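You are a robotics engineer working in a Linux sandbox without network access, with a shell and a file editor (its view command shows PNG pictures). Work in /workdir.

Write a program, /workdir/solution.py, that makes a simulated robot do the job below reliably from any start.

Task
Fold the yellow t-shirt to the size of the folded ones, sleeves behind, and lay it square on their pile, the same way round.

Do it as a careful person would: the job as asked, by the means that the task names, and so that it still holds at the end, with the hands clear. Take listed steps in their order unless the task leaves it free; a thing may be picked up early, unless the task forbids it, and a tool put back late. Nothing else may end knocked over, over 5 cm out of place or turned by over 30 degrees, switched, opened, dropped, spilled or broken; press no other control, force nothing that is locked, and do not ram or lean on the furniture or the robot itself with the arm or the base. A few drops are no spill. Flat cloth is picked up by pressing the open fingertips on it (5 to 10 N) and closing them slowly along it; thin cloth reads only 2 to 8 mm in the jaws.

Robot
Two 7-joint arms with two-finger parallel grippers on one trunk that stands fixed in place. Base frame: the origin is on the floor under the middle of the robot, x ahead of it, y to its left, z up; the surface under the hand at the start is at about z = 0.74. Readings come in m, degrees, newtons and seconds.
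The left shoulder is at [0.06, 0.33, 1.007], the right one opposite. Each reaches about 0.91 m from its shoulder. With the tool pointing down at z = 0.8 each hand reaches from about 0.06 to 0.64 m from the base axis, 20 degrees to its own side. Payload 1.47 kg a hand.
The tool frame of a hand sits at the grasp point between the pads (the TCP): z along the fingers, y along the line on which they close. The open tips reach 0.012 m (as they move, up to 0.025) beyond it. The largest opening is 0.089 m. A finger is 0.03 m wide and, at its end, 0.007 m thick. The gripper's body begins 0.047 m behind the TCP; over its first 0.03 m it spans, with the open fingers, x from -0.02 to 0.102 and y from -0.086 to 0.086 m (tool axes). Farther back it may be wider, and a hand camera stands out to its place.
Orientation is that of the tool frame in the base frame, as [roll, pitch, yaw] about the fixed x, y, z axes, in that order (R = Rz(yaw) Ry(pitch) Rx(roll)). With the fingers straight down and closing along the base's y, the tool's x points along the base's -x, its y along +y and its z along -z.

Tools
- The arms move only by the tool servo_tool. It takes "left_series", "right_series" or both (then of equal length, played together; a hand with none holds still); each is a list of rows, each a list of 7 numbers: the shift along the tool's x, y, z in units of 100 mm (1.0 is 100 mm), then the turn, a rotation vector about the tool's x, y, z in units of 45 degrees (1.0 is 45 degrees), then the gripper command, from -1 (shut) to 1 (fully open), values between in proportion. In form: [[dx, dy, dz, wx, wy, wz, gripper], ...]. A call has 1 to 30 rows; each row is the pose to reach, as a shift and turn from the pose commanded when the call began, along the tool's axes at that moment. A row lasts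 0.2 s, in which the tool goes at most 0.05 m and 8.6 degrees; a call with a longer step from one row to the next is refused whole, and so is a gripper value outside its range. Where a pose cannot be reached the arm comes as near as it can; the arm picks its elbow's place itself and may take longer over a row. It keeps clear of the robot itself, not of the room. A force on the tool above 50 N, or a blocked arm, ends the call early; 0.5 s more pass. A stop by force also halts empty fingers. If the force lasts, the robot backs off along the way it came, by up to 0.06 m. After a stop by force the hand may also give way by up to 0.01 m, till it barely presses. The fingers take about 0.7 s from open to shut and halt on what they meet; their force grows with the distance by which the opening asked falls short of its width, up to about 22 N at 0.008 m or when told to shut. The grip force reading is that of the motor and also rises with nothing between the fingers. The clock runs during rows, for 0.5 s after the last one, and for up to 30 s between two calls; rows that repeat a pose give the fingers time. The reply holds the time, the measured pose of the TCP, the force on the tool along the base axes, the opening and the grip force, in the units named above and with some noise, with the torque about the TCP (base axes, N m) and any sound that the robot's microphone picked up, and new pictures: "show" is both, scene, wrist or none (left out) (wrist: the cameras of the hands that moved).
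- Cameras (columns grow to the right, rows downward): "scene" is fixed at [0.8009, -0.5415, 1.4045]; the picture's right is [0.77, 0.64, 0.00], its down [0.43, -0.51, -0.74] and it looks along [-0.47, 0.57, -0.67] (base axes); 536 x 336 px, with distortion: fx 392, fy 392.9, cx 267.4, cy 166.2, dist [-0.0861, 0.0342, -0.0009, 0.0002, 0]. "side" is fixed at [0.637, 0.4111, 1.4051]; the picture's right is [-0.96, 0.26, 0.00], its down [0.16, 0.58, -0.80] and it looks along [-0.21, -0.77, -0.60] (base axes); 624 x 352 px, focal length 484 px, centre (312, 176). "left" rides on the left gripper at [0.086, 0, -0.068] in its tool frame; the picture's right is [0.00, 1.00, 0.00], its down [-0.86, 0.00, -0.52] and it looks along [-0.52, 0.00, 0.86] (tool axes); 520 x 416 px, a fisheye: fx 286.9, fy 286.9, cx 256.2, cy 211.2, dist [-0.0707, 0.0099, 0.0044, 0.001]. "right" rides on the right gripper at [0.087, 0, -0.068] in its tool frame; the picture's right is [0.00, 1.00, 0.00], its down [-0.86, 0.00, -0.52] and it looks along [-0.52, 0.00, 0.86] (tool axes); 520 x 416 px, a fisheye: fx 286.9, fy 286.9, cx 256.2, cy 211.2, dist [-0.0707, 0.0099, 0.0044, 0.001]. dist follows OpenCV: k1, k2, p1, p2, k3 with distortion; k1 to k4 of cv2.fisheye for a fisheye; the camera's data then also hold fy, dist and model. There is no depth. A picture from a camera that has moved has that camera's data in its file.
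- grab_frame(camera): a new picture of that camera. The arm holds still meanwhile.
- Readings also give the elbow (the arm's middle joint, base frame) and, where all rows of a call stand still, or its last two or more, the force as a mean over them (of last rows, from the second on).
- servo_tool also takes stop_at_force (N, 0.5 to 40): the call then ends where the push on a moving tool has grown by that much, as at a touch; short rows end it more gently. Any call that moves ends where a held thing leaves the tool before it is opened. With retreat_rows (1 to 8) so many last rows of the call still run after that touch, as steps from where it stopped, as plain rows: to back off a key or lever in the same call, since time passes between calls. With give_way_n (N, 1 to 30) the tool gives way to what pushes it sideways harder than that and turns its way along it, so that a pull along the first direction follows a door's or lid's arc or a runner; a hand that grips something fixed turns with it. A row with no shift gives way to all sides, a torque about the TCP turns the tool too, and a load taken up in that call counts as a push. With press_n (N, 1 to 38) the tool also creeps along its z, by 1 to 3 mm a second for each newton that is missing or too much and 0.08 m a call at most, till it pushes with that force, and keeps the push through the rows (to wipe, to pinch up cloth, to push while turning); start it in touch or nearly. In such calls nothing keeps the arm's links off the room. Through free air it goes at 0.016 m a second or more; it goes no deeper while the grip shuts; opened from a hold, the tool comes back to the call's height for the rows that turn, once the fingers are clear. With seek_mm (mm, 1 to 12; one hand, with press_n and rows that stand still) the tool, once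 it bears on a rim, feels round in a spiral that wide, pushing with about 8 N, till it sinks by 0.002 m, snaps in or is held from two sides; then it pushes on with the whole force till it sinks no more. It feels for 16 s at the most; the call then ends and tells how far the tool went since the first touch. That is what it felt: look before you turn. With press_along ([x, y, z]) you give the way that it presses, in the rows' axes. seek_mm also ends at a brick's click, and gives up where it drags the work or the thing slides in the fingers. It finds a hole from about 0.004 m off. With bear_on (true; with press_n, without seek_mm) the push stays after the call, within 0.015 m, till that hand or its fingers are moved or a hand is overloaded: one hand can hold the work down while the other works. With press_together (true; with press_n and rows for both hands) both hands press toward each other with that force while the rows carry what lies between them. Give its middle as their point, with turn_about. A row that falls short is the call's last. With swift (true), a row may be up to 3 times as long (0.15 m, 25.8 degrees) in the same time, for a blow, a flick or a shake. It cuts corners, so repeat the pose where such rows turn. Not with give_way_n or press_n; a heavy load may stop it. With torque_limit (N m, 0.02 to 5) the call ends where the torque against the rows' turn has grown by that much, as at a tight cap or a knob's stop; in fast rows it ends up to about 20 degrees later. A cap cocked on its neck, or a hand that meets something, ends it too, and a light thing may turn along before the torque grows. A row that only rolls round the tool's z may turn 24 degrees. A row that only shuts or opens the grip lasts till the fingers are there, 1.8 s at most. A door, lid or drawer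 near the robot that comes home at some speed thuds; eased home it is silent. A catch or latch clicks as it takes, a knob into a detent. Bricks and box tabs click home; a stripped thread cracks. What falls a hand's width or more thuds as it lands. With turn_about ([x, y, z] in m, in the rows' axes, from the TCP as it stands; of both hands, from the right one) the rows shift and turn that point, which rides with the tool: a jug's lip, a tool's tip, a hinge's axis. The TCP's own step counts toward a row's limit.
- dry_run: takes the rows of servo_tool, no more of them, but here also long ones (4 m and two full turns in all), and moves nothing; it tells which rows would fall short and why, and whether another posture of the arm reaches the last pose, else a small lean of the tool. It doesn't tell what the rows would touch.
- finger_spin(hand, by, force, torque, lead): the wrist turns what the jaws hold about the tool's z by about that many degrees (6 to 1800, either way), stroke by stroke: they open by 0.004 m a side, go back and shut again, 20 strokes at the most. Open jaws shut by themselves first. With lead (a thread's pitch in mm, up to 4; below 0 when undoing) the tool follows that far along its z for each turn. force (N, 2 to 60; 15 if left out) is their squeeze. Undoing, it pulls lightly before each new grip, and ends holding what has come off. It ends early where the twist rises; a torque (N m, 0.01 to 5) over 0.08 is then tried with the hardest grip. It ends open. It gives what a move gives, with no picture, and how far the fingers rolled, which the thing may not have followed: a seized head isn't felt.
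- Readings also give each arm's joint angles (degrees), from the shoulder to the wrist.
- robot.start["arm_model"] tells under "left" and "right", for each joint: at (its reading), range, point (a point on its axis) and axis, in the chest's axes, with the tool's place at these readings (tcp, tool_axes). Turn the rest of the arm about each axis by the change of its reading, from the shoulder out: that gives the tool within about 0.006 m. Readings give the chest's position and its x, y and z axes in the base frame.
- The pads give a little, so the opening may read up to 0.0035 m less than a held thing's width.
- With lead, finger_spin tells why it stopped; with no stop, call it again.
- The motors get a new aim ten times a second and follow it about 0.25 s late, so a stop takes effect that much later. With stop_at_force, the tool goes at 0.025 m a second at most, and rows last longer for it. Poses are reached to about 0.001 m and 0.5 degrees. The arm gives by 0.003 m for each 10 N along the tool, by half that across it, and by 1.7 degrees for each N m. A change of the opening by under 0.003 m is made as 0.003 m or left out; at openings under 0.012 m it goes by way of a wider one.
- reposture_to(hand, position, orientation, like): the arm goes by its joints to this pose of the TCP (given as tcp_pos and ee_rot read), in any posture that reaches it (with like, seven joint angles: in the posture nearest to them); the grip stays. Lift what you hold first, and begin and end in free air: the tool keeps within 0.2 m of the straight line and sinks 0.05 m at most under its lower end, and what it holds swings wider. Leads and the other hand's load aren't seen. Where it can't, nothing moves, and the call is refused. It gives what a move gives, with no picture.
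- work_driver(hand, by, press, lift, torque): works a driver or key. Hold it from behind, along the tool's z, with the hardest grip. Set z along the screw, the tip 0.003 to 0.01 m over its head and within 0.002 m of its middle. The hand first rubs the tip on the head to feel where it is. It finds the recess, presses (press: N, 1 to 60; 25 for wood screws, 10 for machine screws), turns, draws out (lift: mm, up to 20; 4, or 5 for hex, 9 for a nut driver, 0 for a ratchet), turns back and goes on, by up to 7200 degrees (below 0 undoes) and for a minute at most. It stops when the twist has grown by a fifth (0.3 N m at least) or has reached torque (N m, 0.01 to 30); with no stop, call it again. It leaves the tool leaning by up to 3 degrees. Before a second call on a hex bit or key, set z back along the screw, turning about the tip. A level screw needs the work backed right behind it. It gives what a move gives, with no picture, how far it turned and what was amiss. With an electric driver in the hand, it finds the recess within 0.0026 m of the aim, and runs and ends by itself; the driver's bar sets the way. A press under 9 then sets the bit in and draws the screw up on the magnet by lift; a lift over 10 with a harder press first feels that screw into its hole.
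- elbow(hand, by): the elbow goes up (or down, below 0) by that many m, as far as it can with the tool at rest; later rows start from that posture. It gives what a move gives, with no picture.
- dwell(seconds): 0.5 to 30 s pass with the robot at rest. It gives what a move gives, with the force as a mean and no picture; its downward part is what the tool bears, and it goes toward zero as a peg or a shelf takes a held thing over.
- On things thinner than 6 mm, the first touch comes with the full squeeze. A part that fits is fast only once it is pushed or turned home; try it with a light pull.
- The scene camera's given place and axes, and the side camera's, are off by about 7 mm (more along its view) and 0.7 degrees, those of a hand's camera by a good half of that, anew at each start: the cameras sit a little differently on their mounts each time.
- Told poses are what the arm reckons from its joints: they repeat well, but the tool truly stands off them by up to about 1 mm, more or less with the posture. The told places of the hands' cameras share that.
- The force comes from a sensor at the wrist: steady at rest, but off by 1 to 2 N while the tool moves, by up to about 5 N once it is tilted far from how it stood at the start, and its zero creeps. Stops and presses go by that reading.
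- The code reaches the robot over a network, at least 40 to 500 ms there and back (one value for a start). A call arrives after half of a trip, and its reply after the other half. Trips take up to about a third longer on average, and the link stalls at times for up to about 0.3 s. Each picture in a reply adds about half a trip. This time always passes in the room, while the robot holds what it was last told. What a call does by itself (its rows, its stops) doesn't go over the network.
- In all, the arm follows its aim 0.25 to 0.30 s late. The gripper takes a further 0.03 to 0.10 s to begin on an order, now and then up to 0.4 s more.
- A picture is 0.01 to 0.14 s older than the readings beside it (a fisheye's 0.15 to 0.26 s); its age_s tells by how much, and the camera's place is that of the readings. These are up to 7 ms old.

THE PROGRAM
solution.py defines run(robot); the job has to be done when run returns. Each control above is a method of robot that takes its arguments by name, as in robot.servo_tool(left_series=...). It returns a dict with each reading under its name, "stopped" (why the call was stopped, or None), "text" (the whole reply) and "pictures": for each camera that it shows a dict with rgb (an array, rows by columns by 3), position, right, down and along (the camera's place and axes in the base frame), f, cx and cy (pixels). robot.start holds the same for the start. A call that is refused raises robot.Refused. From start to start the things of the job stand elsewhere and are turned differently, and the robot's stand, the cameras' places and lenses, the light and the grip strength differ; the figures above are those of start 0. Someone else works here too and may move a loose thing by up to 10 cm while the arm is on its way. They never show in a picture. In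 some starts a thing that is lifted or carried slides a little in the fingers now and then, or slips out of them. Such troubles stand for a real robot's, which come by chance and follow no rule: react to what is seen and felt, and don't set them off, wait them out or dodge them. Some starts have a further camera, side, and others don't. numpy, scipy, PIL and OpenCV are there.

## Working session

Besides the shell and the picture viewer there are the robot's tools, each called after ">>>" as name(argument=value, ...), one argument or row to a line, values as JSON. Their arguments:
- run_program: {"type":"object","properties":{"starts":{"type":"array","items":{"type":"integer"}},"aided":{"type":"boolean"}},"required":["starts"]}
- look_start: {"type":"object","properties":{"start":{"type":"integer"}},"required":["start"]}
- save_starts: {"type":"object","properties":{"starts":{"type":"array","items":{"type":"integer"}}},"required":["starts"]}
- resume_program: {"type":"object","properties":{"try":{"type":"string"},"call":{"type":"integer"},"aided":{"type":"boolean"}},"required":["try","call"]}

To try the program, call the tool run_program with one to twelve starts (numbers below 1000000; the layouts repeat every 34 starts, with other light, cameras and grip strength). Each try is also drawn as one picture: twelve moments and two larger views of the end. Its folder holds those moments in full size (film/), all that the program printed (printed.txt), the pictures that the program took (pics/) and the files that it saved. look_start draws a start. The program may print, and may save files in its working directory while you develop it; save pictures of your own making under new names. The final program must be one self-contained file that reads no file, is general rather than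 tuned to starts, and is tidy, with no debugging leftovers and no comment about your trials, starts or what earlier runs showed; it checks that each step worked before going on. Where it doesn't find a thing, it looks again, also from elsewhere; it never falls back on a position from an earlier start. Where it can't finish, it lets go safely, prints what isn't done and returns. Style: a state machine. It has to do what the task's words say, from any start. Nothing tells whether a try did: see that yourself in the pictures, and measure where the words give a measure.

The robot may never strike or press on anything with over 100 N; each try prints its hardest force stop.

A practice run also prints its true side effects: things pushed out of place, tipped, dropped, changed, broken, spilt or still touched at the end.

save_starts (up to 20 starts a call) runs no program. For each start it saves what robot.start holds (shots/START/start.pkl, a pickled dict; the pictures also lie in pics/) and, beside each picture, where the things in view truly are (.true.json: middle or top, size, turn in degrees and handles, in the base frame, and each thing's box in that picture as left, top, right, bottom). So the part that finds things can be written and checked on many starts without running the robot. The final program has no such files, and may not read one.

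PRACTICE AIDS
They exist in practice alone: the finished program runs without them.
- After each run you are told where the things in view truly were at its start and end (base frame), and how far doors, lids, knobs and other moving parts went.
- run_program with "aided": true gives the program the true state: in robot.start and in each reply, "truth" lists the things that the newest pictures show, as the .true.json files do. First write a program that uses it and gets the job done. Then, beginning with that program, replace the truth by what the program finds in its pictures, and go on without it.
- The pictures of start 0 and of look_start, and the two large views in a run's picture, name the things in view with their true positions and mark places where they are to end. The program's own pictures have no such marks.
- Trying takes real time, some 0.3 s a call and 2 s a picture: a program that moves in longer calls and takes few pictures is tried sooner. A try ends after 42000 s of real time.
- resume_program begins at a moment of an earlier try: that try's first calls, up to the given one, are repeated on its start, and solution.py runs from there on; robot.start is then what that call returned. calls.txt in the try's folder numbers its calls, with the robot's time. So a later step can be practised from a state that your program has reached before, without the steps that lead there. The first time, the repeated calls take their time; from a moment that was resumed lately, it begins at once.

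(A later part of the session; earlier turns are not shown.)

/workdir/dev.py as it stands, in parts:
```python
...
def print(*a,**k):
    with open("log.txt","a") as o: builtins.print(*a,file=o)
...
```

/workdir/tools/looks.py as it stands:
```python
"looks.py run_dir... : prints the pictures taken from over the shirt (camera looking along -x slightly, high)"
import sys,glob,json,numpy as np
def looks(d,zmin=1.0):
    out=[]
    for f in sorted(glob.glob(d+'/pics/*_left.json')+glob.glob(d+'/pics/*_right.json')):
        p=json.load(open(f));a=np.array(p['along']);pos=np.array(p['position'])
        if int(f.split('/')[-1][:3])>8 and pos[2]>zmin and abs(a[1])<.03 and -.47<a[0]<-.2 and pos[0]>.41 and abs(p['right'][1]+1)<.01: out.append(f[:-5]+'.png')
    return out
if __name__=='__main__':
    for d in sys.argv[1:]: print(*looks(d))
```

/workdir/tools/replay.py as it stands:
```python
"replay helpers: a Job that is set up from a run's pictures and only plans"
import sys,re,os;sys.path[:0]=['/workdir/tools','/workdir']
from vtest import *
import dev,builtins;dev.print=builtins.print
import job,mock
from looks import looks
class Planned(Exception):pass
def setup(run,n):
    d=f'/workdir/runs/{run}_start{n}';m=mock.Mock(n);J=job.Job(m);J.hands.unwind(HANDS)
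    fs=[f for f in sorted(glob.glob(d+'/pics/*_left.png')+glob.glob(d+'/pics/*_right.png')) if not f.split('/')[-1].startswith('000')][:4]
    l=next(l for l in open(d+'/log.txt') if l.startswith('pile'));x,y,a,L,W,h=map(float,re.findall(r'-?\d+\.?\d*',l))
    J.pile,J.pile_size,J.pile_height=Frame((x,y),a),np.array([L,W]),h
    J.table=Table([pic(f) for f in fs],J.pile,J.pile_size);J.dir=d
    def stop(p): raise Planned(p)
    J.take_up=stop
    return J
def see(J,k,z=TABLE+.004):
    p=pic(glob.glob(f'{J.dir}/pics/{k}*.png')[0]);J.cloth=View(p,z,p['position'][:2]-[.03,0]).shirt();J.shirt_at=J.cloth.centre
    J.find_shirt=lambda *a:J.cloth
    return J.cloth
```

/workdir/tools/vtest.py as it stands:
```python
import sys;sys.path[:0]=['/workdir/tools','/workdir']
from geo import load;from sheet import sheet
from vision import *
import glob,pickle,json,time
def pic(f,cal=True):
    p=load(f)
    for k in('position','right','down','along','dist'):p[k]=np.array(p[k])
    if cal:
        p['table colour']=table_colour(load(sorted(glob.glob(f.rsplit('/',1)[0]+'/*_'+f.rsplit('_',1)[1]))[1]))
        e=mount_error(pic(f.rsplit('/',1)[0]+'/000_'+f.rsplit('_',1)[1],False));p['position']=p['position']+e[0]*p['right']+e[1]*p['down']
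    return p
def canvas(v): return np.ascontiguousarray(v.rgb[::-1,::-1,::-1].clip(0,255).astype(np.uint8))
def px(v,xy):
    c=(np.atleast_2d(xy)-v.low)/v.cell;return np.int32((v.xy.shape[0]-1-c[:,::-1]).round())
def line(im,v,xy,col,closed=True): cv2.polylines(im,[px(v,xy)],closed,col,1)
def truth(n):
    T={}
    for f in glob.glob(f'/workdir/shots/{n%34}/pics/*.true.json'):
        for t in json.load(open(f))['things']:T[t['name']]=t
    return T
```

>>> run_program(
  starts=[16,17,19,20,22,23,24,25,28,29,31],
  aided=true,
)

```text
start 16: the program ran to its end; ended at 14 s after 6 calls; force stops 0; side effects: none; picture: runs/017_start16/film.png
truly, at the start (base frame, m): yellow t-shirt middle [0.626, -0.198, 0.766], its own corners (two of the hem, then the upper outer ends) [[0.644, -0.204, 0.741], [0.608, -0.148, 0.741], [0.584, -0.113, 0.745], [0.695, -0.268, 0.741]], the middle of its top edge [0.621, -0.083, 0.741], 24% lying open; folded teal t-shirt middle [0.526, 0.178, 0.792], turned -83.0 degrees; folded cream t-shirt middle [0.527, 0.183, 0.771], turned -82.0 degrees; folded blue t-shirt middle [0.534, 0.177, 0.75], turned -85.0 degrees
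truly, at the end (base frame, m): yellow t-shirt middle [0.626, -0.198, 0.766], its own corners (two of the hem, then the upper outer ends) [[0.644, -0.204, 0.741], [0.608, -0.148, 0.741], [0.584, -0.113, 0.745], [0.695, -0.268, 0.741]], the middle of its top edge [0.621, -0.083, 0.741], 24% lying open; folded teal t-shirt middle [0.526, 0.178, 0.792], turned -83.0 degrees; folded cream t-shirt middle [0.527, 0.183, 0.771], turned -82.0 degrees; folded blue t-shirt middle [0.534, 0.177, 0.75], turned -85.0 degrees; porcelain jug middle [0.376, -0.737, 0.774], turned -130.0 degrees

start 17: the program ran to its end; ended at 16 s after 6 calls; force stops 0; side effects: none; picture: runs/017_start17/film.png
truly, at the start (base frame, m): yellow t-shirt middle [0.479, 0.076, 0.766], its own corners (two of the hem, then the upper outer ends) [[0.497, 0.068, 0.741], [0.466, 0.127, 0.741], [0.445, 0.164, 0.745], [0.542, -0.001, 0.741]], the middle of its top edge [0.484, 0.19, 0.741], 24% lying open; folded teal t-shirt middle [0.518, 0.372, 0.792], turned -88.0 degrees; folded cream t-shirt middle [0.519, 0.374, 0.771], turned -86.0 degrees; folded blue t-shirt middle [0.525, 0.367, 0.75], turned -89.0 degrees; caddy stopper middle [0.43, -0.46, 0.75], turned -90.0 degrees; bamboo tongs middle [0.53, -0.51, 0.748], turned -102.0 degrees
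truly, at the end (base frame, m): yellow t-shirt middle [0.479, 0.076, 0.766], its own corners (two of the hem, then the upper outer ends) [[0.497, 0.068, 0.741], [0.466, 0.127, 0.741], [0.445, 0.164, 0.745], [0.542, -0.001, 0.741]], the middle of its top edge [0.484, 0.19, 0.741], 24% lying open; folded teal t-shirt middle [0.518, 0.372, 0.792], turned -88.0 degrees; porcelain jug middle [0.326, -0.537, 0.774], turned -130.0 degrees; folded cream t-shirt middle [0.519, 0.374, 0.771], turned -86.0 degrees; small tea caddy middle [0.32, -0.625, 0.77], turned -90.0 degrees; folded blue t-shirt middle [0.525, 0.367, 0.75], turned -89.0 degrees; small tea cup middle [0.435, -0.54, 0.758], turned -90.0 degrees; caddy stopper middle [0.43, -0.46, 0.75], turned -90.0 degrees; small tea cup middle [0.42, -0.625, 0.758], turned -90.0 degrees

start 19: the program ran to its end; ended at 17 s after 6 calls; force stops 0; side effects: none; picture: runs/017_start19/film.png
truly, at the start (base frame, m): yellow t-shirt middle [0.606, -0.112, 0.766], its own corners (two of the hem, then the upper outer ends) [[0.623, -0.121, 0.741], [0.597, -0.059, 0.741], [0.58, -0.021, 0.745], [0.662, -0.193, 0.741]], the middle of its top edge [0.621, 0.002, 0.741], 24% lying open; folded teal t-shirt middle [0.541, 0.357, 0.792], turned -78.0 degrees; folded cream t-shirt middle [0.541, 0.362, 0.771], turned -77.0 degrees; folded blue t-shirt middle [0.548, 0.358, 0.75], turned -80.0 degrees
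truly, at the end (base frame, m): yellow t-shirt middle [0.606, -0.112, 0.766], its own corners (two of the hem, then the upper outer ends) [[0.623, -0.121, 0.741], [0.597, -0.059, 0.741], [0.58, -0.021, 0.745], [0.662, -0.193, 0.741]], the middle of its top edge [0.621, 0.002, 0.741], 24% lying open; folded teal t-shirt middle [0.541, 0.357, 0.792], turned -78.0 degrees; folded cream t-shirt middle [0.541, 0.362, 0.771], turned -77.0 degrees; folded blue t-shirt middle [0.548, 0.358, 0.75], turned -80.0 degrees

start 20: the program ran to its end; ended at 15 s after 6 calls; force stops 0; side effects: none; picture: runs/017_start20/film.png
truly, at the start (base frame, m): yellow t-shirt middle [0.504, -0.101, 0.766], its own corners (two of the hem, then the upper outer ends) [[0.519, -0.113, 0.741], [0.502, -0.048, 0.741], [0.49, -0.007, 0.745], [0.548, -0.19, 0.741]], the middle of its top edge [0.534, 0.01, 0.741], 24% lying open; folded teal t-shirt middle [0.428, 0.285, 0.792], turned -77.0 degrees; folded cream t-shirt middle [0.428, 0.289, 0.771], turned -76.0 degrees; folded blue t-shirt middle [0.436, 0.286, 0.75], turned -79.0 degrees; caddy stopper middle [0.43, -0.66, 0.75], turned -90.0 degrees
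truly, at the end (base frame, m): yellow t-shirt middle [0.504, -0.101, 0.766], its own corners (two of the hem, then the upper outer ends) [[0.519, -0.113, 0.741], [0.502, -0.048, 0.741], [0.49, -0.007, 0.745], [0.548, -0.19, 0.741]], the middle of its top edge [0.534, 0.01, 0.741], 24% lying open; folded teal t-shirt middle [0.428, 0.285, 0.792], turned -77.0 degrees; folded cream t-shirt middle [0.428, 0.289, 0.771], turned -76.0 degrees; folded blue t-shirt middle [0.436, 0.286, 0.75], turned -79.0 degrees; porcelain jug middle [0.326, -0.737, 0.774], turned -130.0 degrees; caddy stopper middle [0.43, -0.66, 0.75], turned -90.0 degrees

start 22: the program ran to its end; ended at 15 s after 6 calls; force stops 0; side effects: none; picture: runs/017_start22/film.png
truly, at the start (base frame, m): yellow t-shirt middle [0.553, -0.061, 0.766], its own corners (two of the hem, then the upper outer ends) [[0.572, -0.063, 0.741], [0.525, -0.015, 0.741], [0.495, 0.014, 0.745], [0.635, -0.116, 0.741]], the middle of its top edge [0.524, 0.051, 0.741], 24% lying open; folded teal t-shirt middle [0.476, 0.272, 0.792], turned -89.0 degrees; folded cream t-shirt middle [0.477, 0.273, 0.771], turned -88.0 degrees; folded blue t-shirt middle [0.481, 0.266, 0.75], turned -91.0 degrees; caddy stopper middle [0.43, -0.61, 0.75], turned -90.0 degrees; bamboo tongs middle [0.53, -0.66, 0.748], turned -102.0 degrees; leaflet middle [0.739, -0.615, 0.873], turned -90.0 degrees
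truly, at the end (base frame, m): yellow t-shirt middle [0.553, -0.061, 0.766], its own corners (two of the hem, then the upper outer ends) [[0.572, -0.063, 0.741], [0.525, -0.015, 0.741], [0.495, 0.014, 0.745], [0.635, -0.116, 0.741]], the middle of its top edge [0.524, 0.051, 0.741], 24% lying open; folded teal t-shirt middle [0.476, 0.272, 0.792], turned -89.0 degrees; folded cream t-shirt middle [0.477, 0.273, 0.771], turned -88.0 degrees; folded blue t-shirt middle [0.481, 0.266, 0.75], turned -91.0 degrees; porcelain jug middle [0.326, -0.687, 0.774], turned -130.0 degrees; caddy stopper middle [0.43, -0.61, 0.75], turned -90.0 degrees

start 23: the program ran to its end; ended at 15 s after 6 calls; force stops 0; side effects: none; picture: runs/017_start23/film.png
truly, at the start (base frame, m): yellow t-shirt middle [0.497, 0.008, 0.766], its own corners (two of the hem, then the upper outer ends) [[0.512, -0.004, 0.741], [0.495, 0.061, 0.741], [0.484, 0.102, 0.745], [0.54, -0.081, 0.741]], the middle of its top edge [0.528, 0.118, 0.741], 24% lying open; folded teal t-shirt middle [0.555, 0.325, 0.792], turned -64.0 degrees; folded cream t-shirt middle [0.554, 0.32, 0.771], turned -63.0 degrees; folded blue t-shirt middle [0.562, 0.318, 0.75], turned -66.0 degrees; caddy stopper middle [0.48, -0.51, 0.75], turned -90.0 degrees
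truly, at the end (base frame, m): yellow t-shirt middle [0.497, 0.008, 0.766], its own corners (two of the hem, then the upper outer ends) [[0.512, -0.004, 0.741], [0.495, 0.061, 0.741], [0.484, 0.102, 0.745], [0.54, -0.081, 0.741]], the middle of its top edge [0.528, 0.118, 0.741], 24% lying open; folded teal t-shirt middle [0.555, 0.325, 0.792], turned -64.0 degrees; folded cream t-shirt middle [0.554, 0.32, 0.771], turned -63.0 degrees; porcelain jug middle [0.376, -0.587, 0.774], turned -130.0 degrees; folded blue t-shirt middle [0.562, 0.318, 0.75], turned -66.0 degrees; small tea caddy middle [0.37, -0.675, 0.77], turned -90.0 degrees; caddy stopper middle [0.48, -0.51, 0.75], turned -90.0 degrees; small tea cup middle [0.485, -0.59, 0.758], turned -90.0 degrees

start 24: the program ran to its end; ended at 17 s after 6 calls; force stops 0; side effects: none; picture: runs/017_start24/film.png
truly, at the start (base frame, m): yellow t-shirt middle [0.637, -0.161, 0.766], its own corners (two of the hem, then the upper outer ends) [[0.656, -0.164, 0.741], [0.611, -0.115, 0.741], [0.583, -0.083, 0.745], [0.716, -0.221, 0.741]], the middle of its top edge [0.615, -0.049, 0.741], 24% lying open; folded teal t-shirt middle [0.635, 0.262, 0.792], turned -70.0 degrees; folded cream t-shirt middle [0.634, 0.26, 0.771], turned -69.0 degrees; folded blue t-shirt middle [0.642, 0.258, 0.75], turned -72.0 degrees; caddy stopper middle [0.58, -0.66, 0.75], turned -90.0 degrees
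truly, at the end (base frame, m): yellow t-shirt middle [0.637, -0.161, 0.766], its own corners (two of the hem, then the upper outer ends) [[0.656, -0.164, 0.741], [0.611, -0.115, 0.741], [0.583, -0.083, 0.745], [0.716, -0.221, 0.741]], the middle of its top edge [0.615, -0.049, 0.741], 24% lying open; folded teal t-shirt middle [0.635, 0.262, 0.792], turned -70.0 degrees; folded cream t-shirt middle [0.634, 0.26, 0.771], turned -69.0 degrees; folded blue t-shirt middle [0.642, 0.258, 0.75], turned -72.0 degrees

start 25: the program ran to its end; ended at 15 s after 6 calls; force stops 0; side effects: none; picture: runs/017_start25/film.png
truly, at the start (base frame, m): yellow t-shirt middle [0.612, -0.017, 0.766], its own corners (two of the hem, then the upper outer ends) [[0.63, -0.022, 0.741], [0.593, 0.033, 0.741], [0.569, 0.068, 0.745], [0.683, -0.086, 0.741]], the middle of its top edge [0.604, 0.098, 0.741], 24% lying open; folded teal t-shirt middle [0.612, 0.379, 0.792], turned -112.0 degrees; folded cream t-shirt middle [0.609, 0.38, 0.771], turned -111.0 degrees; folded blue t-shirt middle [0.612, 0.375, 0.75], turned -114.0 degrees
truly, at the end (base frame, m): yellow t-shirt middle [0.612, -0.017, 0.766], its own corners (two of the hem, then the upper outer ends) [[0.63, -0.022, 0.741], [0.593, 0.033, 0.741], [0.569, 0.068, 0.745], [0.683, -0.086, 0.741]], the middle of its top edge [0.604, 0.098, 0.741], 24% lying open; folded teal t-shirt middle [0.612, 0.379, 0.792], turned -112.0 degrees; folded cream t-shirt middle [0.609, 0.38, 0.771], turned -111.0 degrees; folded blue t-shirt middle [0.612, 0.375, 0.75], turned -114.0 degrees; porcelain jug middle [0.476, -0.587, 0.774], turned -130.0 degrees

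start 28: the program ran to its end; ended at 14 s after 6 calls; force stops 0; side effects: none; picture: runs/017_start28/film.png
truly, at the start (base frame, m): yellow t-shirt middle [0.622, -0.177, 0.766], its own corners (two of the hem, then the upper outer ends) [[0.64, -0.182, 0.741], [0.603, -0.127, 0.741], [0.579, -0.092, 0.745], [0.692, -0.246, 0.741]], the middle of its top edge [0.615, -0.062, 0.741], 24% lying open; folded teal t-shirt middle [0.555, 0.234, 0.792], turned -97.0 degrees; folded cream t-shirt middle [0.554, 0.23, 0.771], turned -96.0 degrees; folded blue t-shirt middle [0.559, 0.221, 0.75], turned -99.0 degrees
truly, at the end (base frame, m): yellow t-shirt middle [0.622, -0.177, 0.766], its own corners (two of the hem, then the upper outer ends) [[0.64, -0.182, 0.741], [0.603, -0.127, 0.741], [0.579, -0.092, 0.745], [0.692, -0.246, 0.741]], the middle of its top edge [0.615, -0.062, 0.741], 24% lying open; folded teal t-shirt middle [0.555, 0.234, 0.792], turned -97.0 degrees; folded cream t-shirt middle [0.554, 0.23, 0.771], turned -96.0 degrees; folded blue t-shirt middle [0.559, 0.221, 0.75], turned -99.0 degrees

start 29: the program ran to its end; ended at 18 s after 7 calls; force stops 0; side effects: none; picture: runs/017_start29/film.png
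truly, at the start (base frame, m): yellow t-shirt middle [0.591, -0.097, 0.766], its own corners (two of the hem, then the upper outer ends) [[0.607, -0.106, 0.741], [0.583, -0.044, 0.741], [0.567, -0.005, 0.745], [0.644, -0.18, 0.741]], the middle of its top edge [0.608, 0.017, 0.741], 24% lying open; folded teal t-shirt middle [0.495, 0.147, 0.792], turned -61.0 degrees; folded cream t-shirt middle [0.493, 0.142, 0.771], turned -60.0 degrees; folded blue t-shirt middle [0.502, 0.14, 0.75], turned -62.0 degrees; caddy stopper middle [0.48, -0.66, 0.75], turned -90.0 degrees
truly, at the end (base frame, m): yellow t-shirt middle [0.591, -0.097, 0.766], its own corners (two of the hem, then the upper outer ends) [[0.607, -0.106, 0.741], [0.583, -0.044, 0.741], [0.567, -0.005, 0.745], [0.644, -0.18, 0.741]], the middle of its top edge [0.608, 0.017, 0.741], 24% lying open; porcelain jug middle [0.376, -0.737, 0.774], turned -130.0 degrees

start 31: the program ran to its end; ended at 15 s after 6 calls; force stops 0; side effects: none; picture: runs/017_start31/film.png
truly, at the start (base frame, m): yellow t-shirt middle [0.526, -0.309, 0.766], its own corners (two of the hem, then the upper outer ends) [[0.544, -0.312, 0.741], [0.498, -0.263, 0.741], [0.469, -0.233, 0.745], [0.607, -0.366, 0.741]], the middle of its top edge [0.499, -0.197, 0.741], 24% lying open; folded teal t-shirt middle [0.48, 0.188, 0.792], turned -98.0 degrees; folded cream t-shirt middle [0.478, 0.183, 0.771], turned -97.0 degrees; folded blue t-shirt middle [0.483, 0.175, 0.75], turned -99.0 degrees; caddy stopper middle [0.43, -0.76, 0.75], turned -90.0 degrees
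truly, at the end (base frame, m): yellow t-shirt middle [0.526, -0.309, 0.766], its own corners (two of the hem, then the upper outer ends) [[0.544, -0.312, 0.741], [0.498, -0.263, 0.741], [0.469, -0.233, 0.745], [0.607, -0.366, 0.741]], the middle of its top edge [0.499, -0.197, 0.741], 24% lying open; folded teal t-shirt middle [0.48, 0.188, 0.792], turned -98.0 degrees; folded cream t-shirt middle [0.478, 0.183, 0.771], turned -97.0 degrees; folded blue t-shirt middle [0.483, 0.175, 0.75], turned -99.0 degrees
```

```bash
cd /workdir
cat > /tmp/mk.py <<'E'
import sys;sys.path[:0]=['/workdir/tools']
from replay import *
out={}
for d in sorted(glob.glob('/workdir/runs/01[567]_start*')):
    run,n=d.split('/')[-1].split('_start');J=setup(run,int(n));t=J.table;v=t.view
    for k in list(vars(v)):
        if k not in('low','cell'): delattr(v,k)
    out[int(n)%34]=t;T=truth(int(n))['folded teal t-shirt']
    print(int(n)%34,round(t.edge,2),(1000*(J.pile.origin-T['centre'][:2])).round().astype(int).tolist(),round(J.pile.angle-T['yaw']-90,1),(1000*J.pile_size).round().astype(int).tolist(),round(J.pile_height*1000),end=' | ')
pickle.dump(out,open('/workdir/tools/tables.pkl','wb'));print(len(out))
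E
python3 /tmp/mk.py
```

```text
32 0.28 [4, 3] 1.1 [228, 189] 800 | 0 0.37 [1, 1] 0.2 [226, 187] 803 | 3 0.22 [2, 1] 0.4 [227, 188] 802 | 6 0.37 [5, -5] 0.2 [227, 188] 806 | 13 0.32 [-5, 8] 0.4 [225, 187] 792 | 18 0.22 [1, -2] 0.3 [228, 189] 799 | 21 0.22 [-1, 1] 1.1 [228, 188] 796 | 26 0.32 [3, 4] 0.0 [226, 188] 787 | 27 0.37 [0, 1] 1.1 [227, 189] 797 | 30 0.32 [-2, 2] 1.2 [228, 189] 794 | 32 0.27 [1, 0] 0.8 [227, 189] 800 | 33 0.32 [6, 1] 0.4 [228, 188] 801 | 1 0.22 [-3, 0] 0.8 [227, 189] 795 | 10 0.27 [3, -2] 0.5 [227, 189] 798 | 11 0.22 [-1, -3] 0.6 [227, 188] 793 | 12 0.32 [5, -4] -0.2 [227, 188] 805 | 14 0.22 [3, 1] 0.2 [230, 190] 800 | 15 0.22 [-1, -4] 0.6 [230, 190] 793 | 2 0.33 [6, 1] 0.3 [228, 190] 789 | 4 0.32 [4, -1] 0.9 [228, 189] 801 | 5 0.27 [-1, -3] 0.1 [228, 189] 799 | 7 0.27 [6, -1] 0.5 [226, 188] 794 | 8 0.22 [1, 0] 0.3 [228, 188] 802 | 9 0.37 [-1, -3] 0.7 [226, 188] 796 | 16 0.27 [1, 3] -0.1 [227, 188] 800 | 17 0.22 [-1, 2] 0.9 [228, 190] 792 | 19 0.36 [-4, 4] 0.0 [227, 189] 793 | 20 0.22 [0, 0] 0.1 [227, 189] 795 | 22 0.22 [-2, 0] 0.2 [228, 188] 794 | 23 0.27 [4, -1] 0.0 [229, 189] 788 | 24 0.37 [1, -2] 0.2 [226, 188] 803 | 25 0.36 [-2, -1] 0.1 [226, 187] 799 | 28 0.27 [2, 3] 0.3 [226, 189] 801 | 29 0.27 [2, 1] 0.9 [227, 188] 796 | 31 0.22 [1, -3] 0.6 [228, 189] 797 | 34
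```

```bash
cd /workdir; ls; wc -l core.py vision.py job.py dev.py
```

```text
__pycache__
core.py
dev.py
exp.py
job.py
lib.py
old
pics
runs
shots
solution.py
start0
tools
v
vision.py
  242 core.py
  284 vision.py
  723 job.py
   38 dev.py
 1287 total
```

```bash
cd /workdir; cat core.py
```

```text
import itertools

import numpy as np
import cv2
from scipy.ndimage import gaussian_filter1d, map_coordinates
from scipy.optimize import minimize
from scipy.spatial.transform import Rotation

HANDS = ("left", "right")
SIDE = {"left": 1, "right": -1}
SHOULDER = {"left": np.array([0.06, 0.33, 1.007]), "right": np.array([0.06, -0.33, 1.007])}
PARK = {"left": np.array([0.27, 0.50, 1.13]), "right": np.array([0.27, -0.50, 1.13])}
WRIST_BACK, WRIST_SIDE, ARM_RANGE = 0.247, 0.076, (0.165, 0.638)
OPEN = 0.089
DOWN = np.diag([-1.0, 1.0, -1.0])
CAMERA_AT = np.array([0.086, 0.0, -0.068])
CAMERA_TILT = 31.2


def unit(v):
    v = np.asarray(v, float)
    return v / (np.linalg.norm(v) + 1e-12)


def heading(v):
    return float(np.degrees(np.arctan2(v[1], v[0])))


def direction(deg):
    return np.array([np.cos(np.radians(deg)), np.sin(np.radians(deg))])


def normal(v):
    return np.array([-v[1], v[0]])


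def wrap(deg):
    return (deg + 180.0) % 360.0 - 180.0


def at(xy, z):
    return np.array([xy[0], xy[1], z], float)


def tip_length(width):
    """How far the fingertips reach beyond the TCP at this opening."""
    return np.sqrt(0.055 ** 2 - (width / 2 - 0.009) ** 2) - 0.030


class Pose:
    """A hand's place, its yaw (the heading of the side without the camera), the lean of
    its fingers from the vertical (a level vector, in degrees) and its opening."""

    def __init__(self, p, yaw, lean=(0.0, 0.0), width=OPEN):
        self.p, self.yaw = np.array(p, float), float(yaw)
        self.lean, self.width = np.array(lean, float), float(width)

    @property
    def R(self):
        tilt, turn = (cv2.Rodrigues(np.radians(axis))[0] for axis in ([self.lean[1], -self.lean[0], 0.0], [0.0, 0.0, self.yaw]))
        return tilt @ turn @ DOWN

    @property
    def tip(self):
        return self.p + self.R[:, 2] * tip_length(self.width)

    def but(self, **changes):
        return Pose(**{"p": self.p, "yaw": self.yaw, "lean": self.lean, "width": self.width, **changes})

    def moved(self, shift):
        return self.but(p=self.p + shift)

    def towards(self, other, f):
        return Pose(self.p + f * (other.p - self.p), self.yaw + f * (other.yaw - self.yaw),
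                    self.lean + f * (other.lean - self.lean), other.width)

    @staticmethod
    def read(reply, hand, near_yaw, width):
        R = Rotation.from_euler("xyz", reply[hand + "_ee_rot"], degrees=True).as_matrix()
        lean = unit(R[:2, 2]) * np.degrees(np.arccos(np.clip(-R[2, 2], -1, 1)))
        upright = Pose((0, 0, 0), 0, lean).R @ DOWN
        yaw = heading(-(upright.T @ R)[:2, 0])
        return Pose(reply[hand + "_tcp_pos"], near_yaw + wrap(yaw - near_yaw), lean, width)


def azimuth(hand, p):
    return heading(np.asarray(p)[:2] - SHOULDER[hand][:2])


def middle_yaw(hand, p):
    """The yaw at which the last joint is in the middle of its range."""
    return azimuth(hand, p) + (180.0 if hand == "left" else -180.0)


def own_yaw(hand, p, yaw):
    middle = middle_yaw(hand, p)
    return middle + wrap(yaw - middle)


def twist(hand, p, yaw):
    """By how many degrees the last joint comes near an end of its range."""
    return max(0.0, abs(yaw - middle_yaw(hand, p)) - 120)


def stretch(hand, pose):
    """The distance from the shoulder to the wrist."""
    axis = pose.R[:, 2]
    v = pose.p - WRIST_BACK * axis - SHOULDER[hand]
    along = v @ axis
    return float(np.hypot(along, np.linalg.norm(v - along * axis) - WRIST_SIDE))


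def camera_pose(hand, eye, yaw, tilt):
    """The pose that puts the hand's camera at `eye`, looking `tilt` degrees towards `yaw`."""
    pose = Pose(eye, own_yaw(hand, eye, yaw), direction(yaw) * (tilt - CAMERA_TILT))
    return pose.moved(-pose.R @ CAMERA_AT)


def fingers_at(tip, yaw, lean, width, finger=0):
    """The pose with the lowest point of the fingertips at the height of `tip`, and over it
    the middle between them, or the pad of the finger on the tool's +y or -y side."""
    pose = Pose((0, 0, 0), yaw, lean, width)
    R, reach = pose.R, tip_length(width)
    p = tip - R @ np.array([0.0, finger * width / 2, reach])
    p[2] = tip[2] - R[2, 2] * reach + 0.013 * abs(R[2, 0]) + (width / 2 + 0.006) * abs(R[2, 1])
    return pose.but(p=p)


def in_range(hand, pose):
    return ARM_RANGE[0] <= stretch(hand, pose) <= ARM_RANGE[1]


def reaching(hand, tip, yaw, lean=(0.0, 0.0), width=0.0):
    """The fingertips at `tip`, leaned as little more to or from the shoulder as the arm's range needs;
    None if there is no such lean."""
    way = direction(azimuth(hand, tip))
    if stretch(hand, fingers_at(tip, yaw, lean, width)) < ARM_RANGE[0]:
        way = -way
    poses = (fingers_at(tip, yaw, np.add(lean, way * angle), width) for angle in range(0, 110, 2))
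    return next((pose for pose in poses if in_range(hand, pose) and np.hypot(*pose.lean) <= 75), None)


def parked(hand):
    return Pose(PARK[hand], middle_yaw(hand, PARK[hand]))


def joined(*stations):
    """The hands' ways through these stations, each of which gives a pose for every hand."""
    return {hand: [station[hand] for station in stations] for hand in stations[0]}


class Arms:
    """Moves the hands through poses given in the base frame."""

    def __init__(self, robot):
        self.robot, self.reply = robot, dict(robot.start)
        self.pose = {}
        for hand in HANDS:
            width = self.reply[hand + "_grip_width"]
            width = 0.0 if width < 0.02 else width
            self.pose[hand] = Pose.read(self.reply, hand, 0.0, width)

    def force(self, hand):
        return np.array(self.reply[hand + "_contact_force"])

    def width(self, hand):
        return self.reply[hand + "_grip_width"]

    def rows(self, hand, poses):
        p0, R0 = self.pose[hand].p, self.pose[hand].R
        return [[*map(float, R0.T @ (q.p - p0) * 10),
                 *map(float, Rotation.from_matrix(R0.T @ q.R).as_rotvec(degrees=True) / 45),
                 float(np.clip(2 * q.width / OPEN - 1, -1, 1))] for q in poses]

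    def fill(self, ways, step, turn):
        """Cuts the hands' ways, played together, into rows of at most that step and turn."""
        count = max(len(way) for way in ways.values())
        ways = {h: [self.pose[h]] + way + way[-1:] * (count - len(way)) for h, way in ways.items()}
        steps = np.broadcast_to(step, count)
        paths = {h: [] for h in ways}
        for i in range(count):
            n = 1
            for way in ways.values():
                a, b = way[i], way[i + 1]
                angle = np.hypot(b.yaw - a.yaw, np.linalg.norm(b.lean - a.lean))
                n = max(n, int(np.ceil(max(np.linalg.norm(b.p - a.p) / steps[i], angle / turn))))
            for h, way in ways.items():
                paths[h] += [way[i].towards(way[i + 1], (k + 1) / n) for k in range(n)]
        return paths

    def blocked(self, ways):
        """Whether the hands could not follow these ways."""
        if any(pose is None for way in ways.values() for pose in way):
            return True
        paths = self.fill(ways, 0.4, 100.0)
        return "fall short" in self.robot.dry_run(**{h + "_series": self.rows(h, path[:30]) for h, path in paths.items()})["text"]

    def move(self, ways, step=0.045, turn=8.0, hold=0, **options):
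        """Plays the ways; true if the hands arrived."""
        ways = {h: list(way) if isinstance(way, (list, tuple)) else [way] for h, way in ways.items()}
        if any(pose is None for way in ways.values() for pose in way):
            return False
        paths = {h: path + path[-1:] * hold for h, path in self.fill(ways, step, turn).items()}
        while True:
            part = {h: path[:self.call_length(paths)] for h, path in paths.items()}
            reply = self.robot.servo_tool(**{h + "_series": self.rows(h, path) for h, path in part.items()}, **options)
            self.reply.update({"pictures": {}, **reply})
            arrived = all([self.note(h, path) for h, path in part.items()]) and not reply["stopped"]
            paths = {h: path[len(part[h]):] for h, path in paths.items()}
            if not arrived or not any(paths.values()):
                return arrived

    def call_length(self, paths):
        """So many rows go into one call: 30 at most, and less than half a turn."""
        for k in range(1, 30):
            if any(k >= len(path) or abs(path[k].yaw - self.pose[h].yaw) > 160 for h, path in paths.items()):
                return k
        return 30

    def note(self, hand, path):
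        """Keeps track of the commanded pose; under load it is not the measured one."""
        aim = path[-1]
        here = np.array(self.reply[hand + "_tcp_pos"])
        nearest = min(path[::-1], key=lambda q: np.linalg.norm(q.p - here))
        read = Pose.read(self.reply, hand, nearest.yaw, aim.width)
        arrived = np.linalg.norm(read.p - aim.p) < 0.012 and abs(read.yaw - aim.yaw) < 6
        pressing = arrived and not self.reply["stopped"] and self.force(hand)[2] > 2.5
        self.pose[hand] = aim if pressing else read
        return arrived

    def wound_up(self, hand):
        """Whether the shoulder's joints have drifted far from the posture with the elbow up."""
        joints = self.reply[hand + "_joint angles"]
        return abs(joints[0]) > 110 or abs(joints[2]) > 45

    def reposture(self, hand, pose):
        """Goes to the pose by the joints, ending with the elbow up and the wrist untwisted."""
        turn = 1.0 if hand == "right" else -1.0
        like = [turn * azimuth(hand, pose.p), -20.0, 0.0, 115.0, 0.0, 85.0, 0.0]
        rpy = Rotation.from_matrix(pose.R).as_euler("xyz", degrees=True)
        self.reply.update(self.robot.reposture_to(hand=hand, position=pose.p.tolist(), orientation=rpy.tolist(), like=like))
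        self.pose[hand] = Pose.read(self.reply, hand, pose.yaw, self.pose[hand].width)
```

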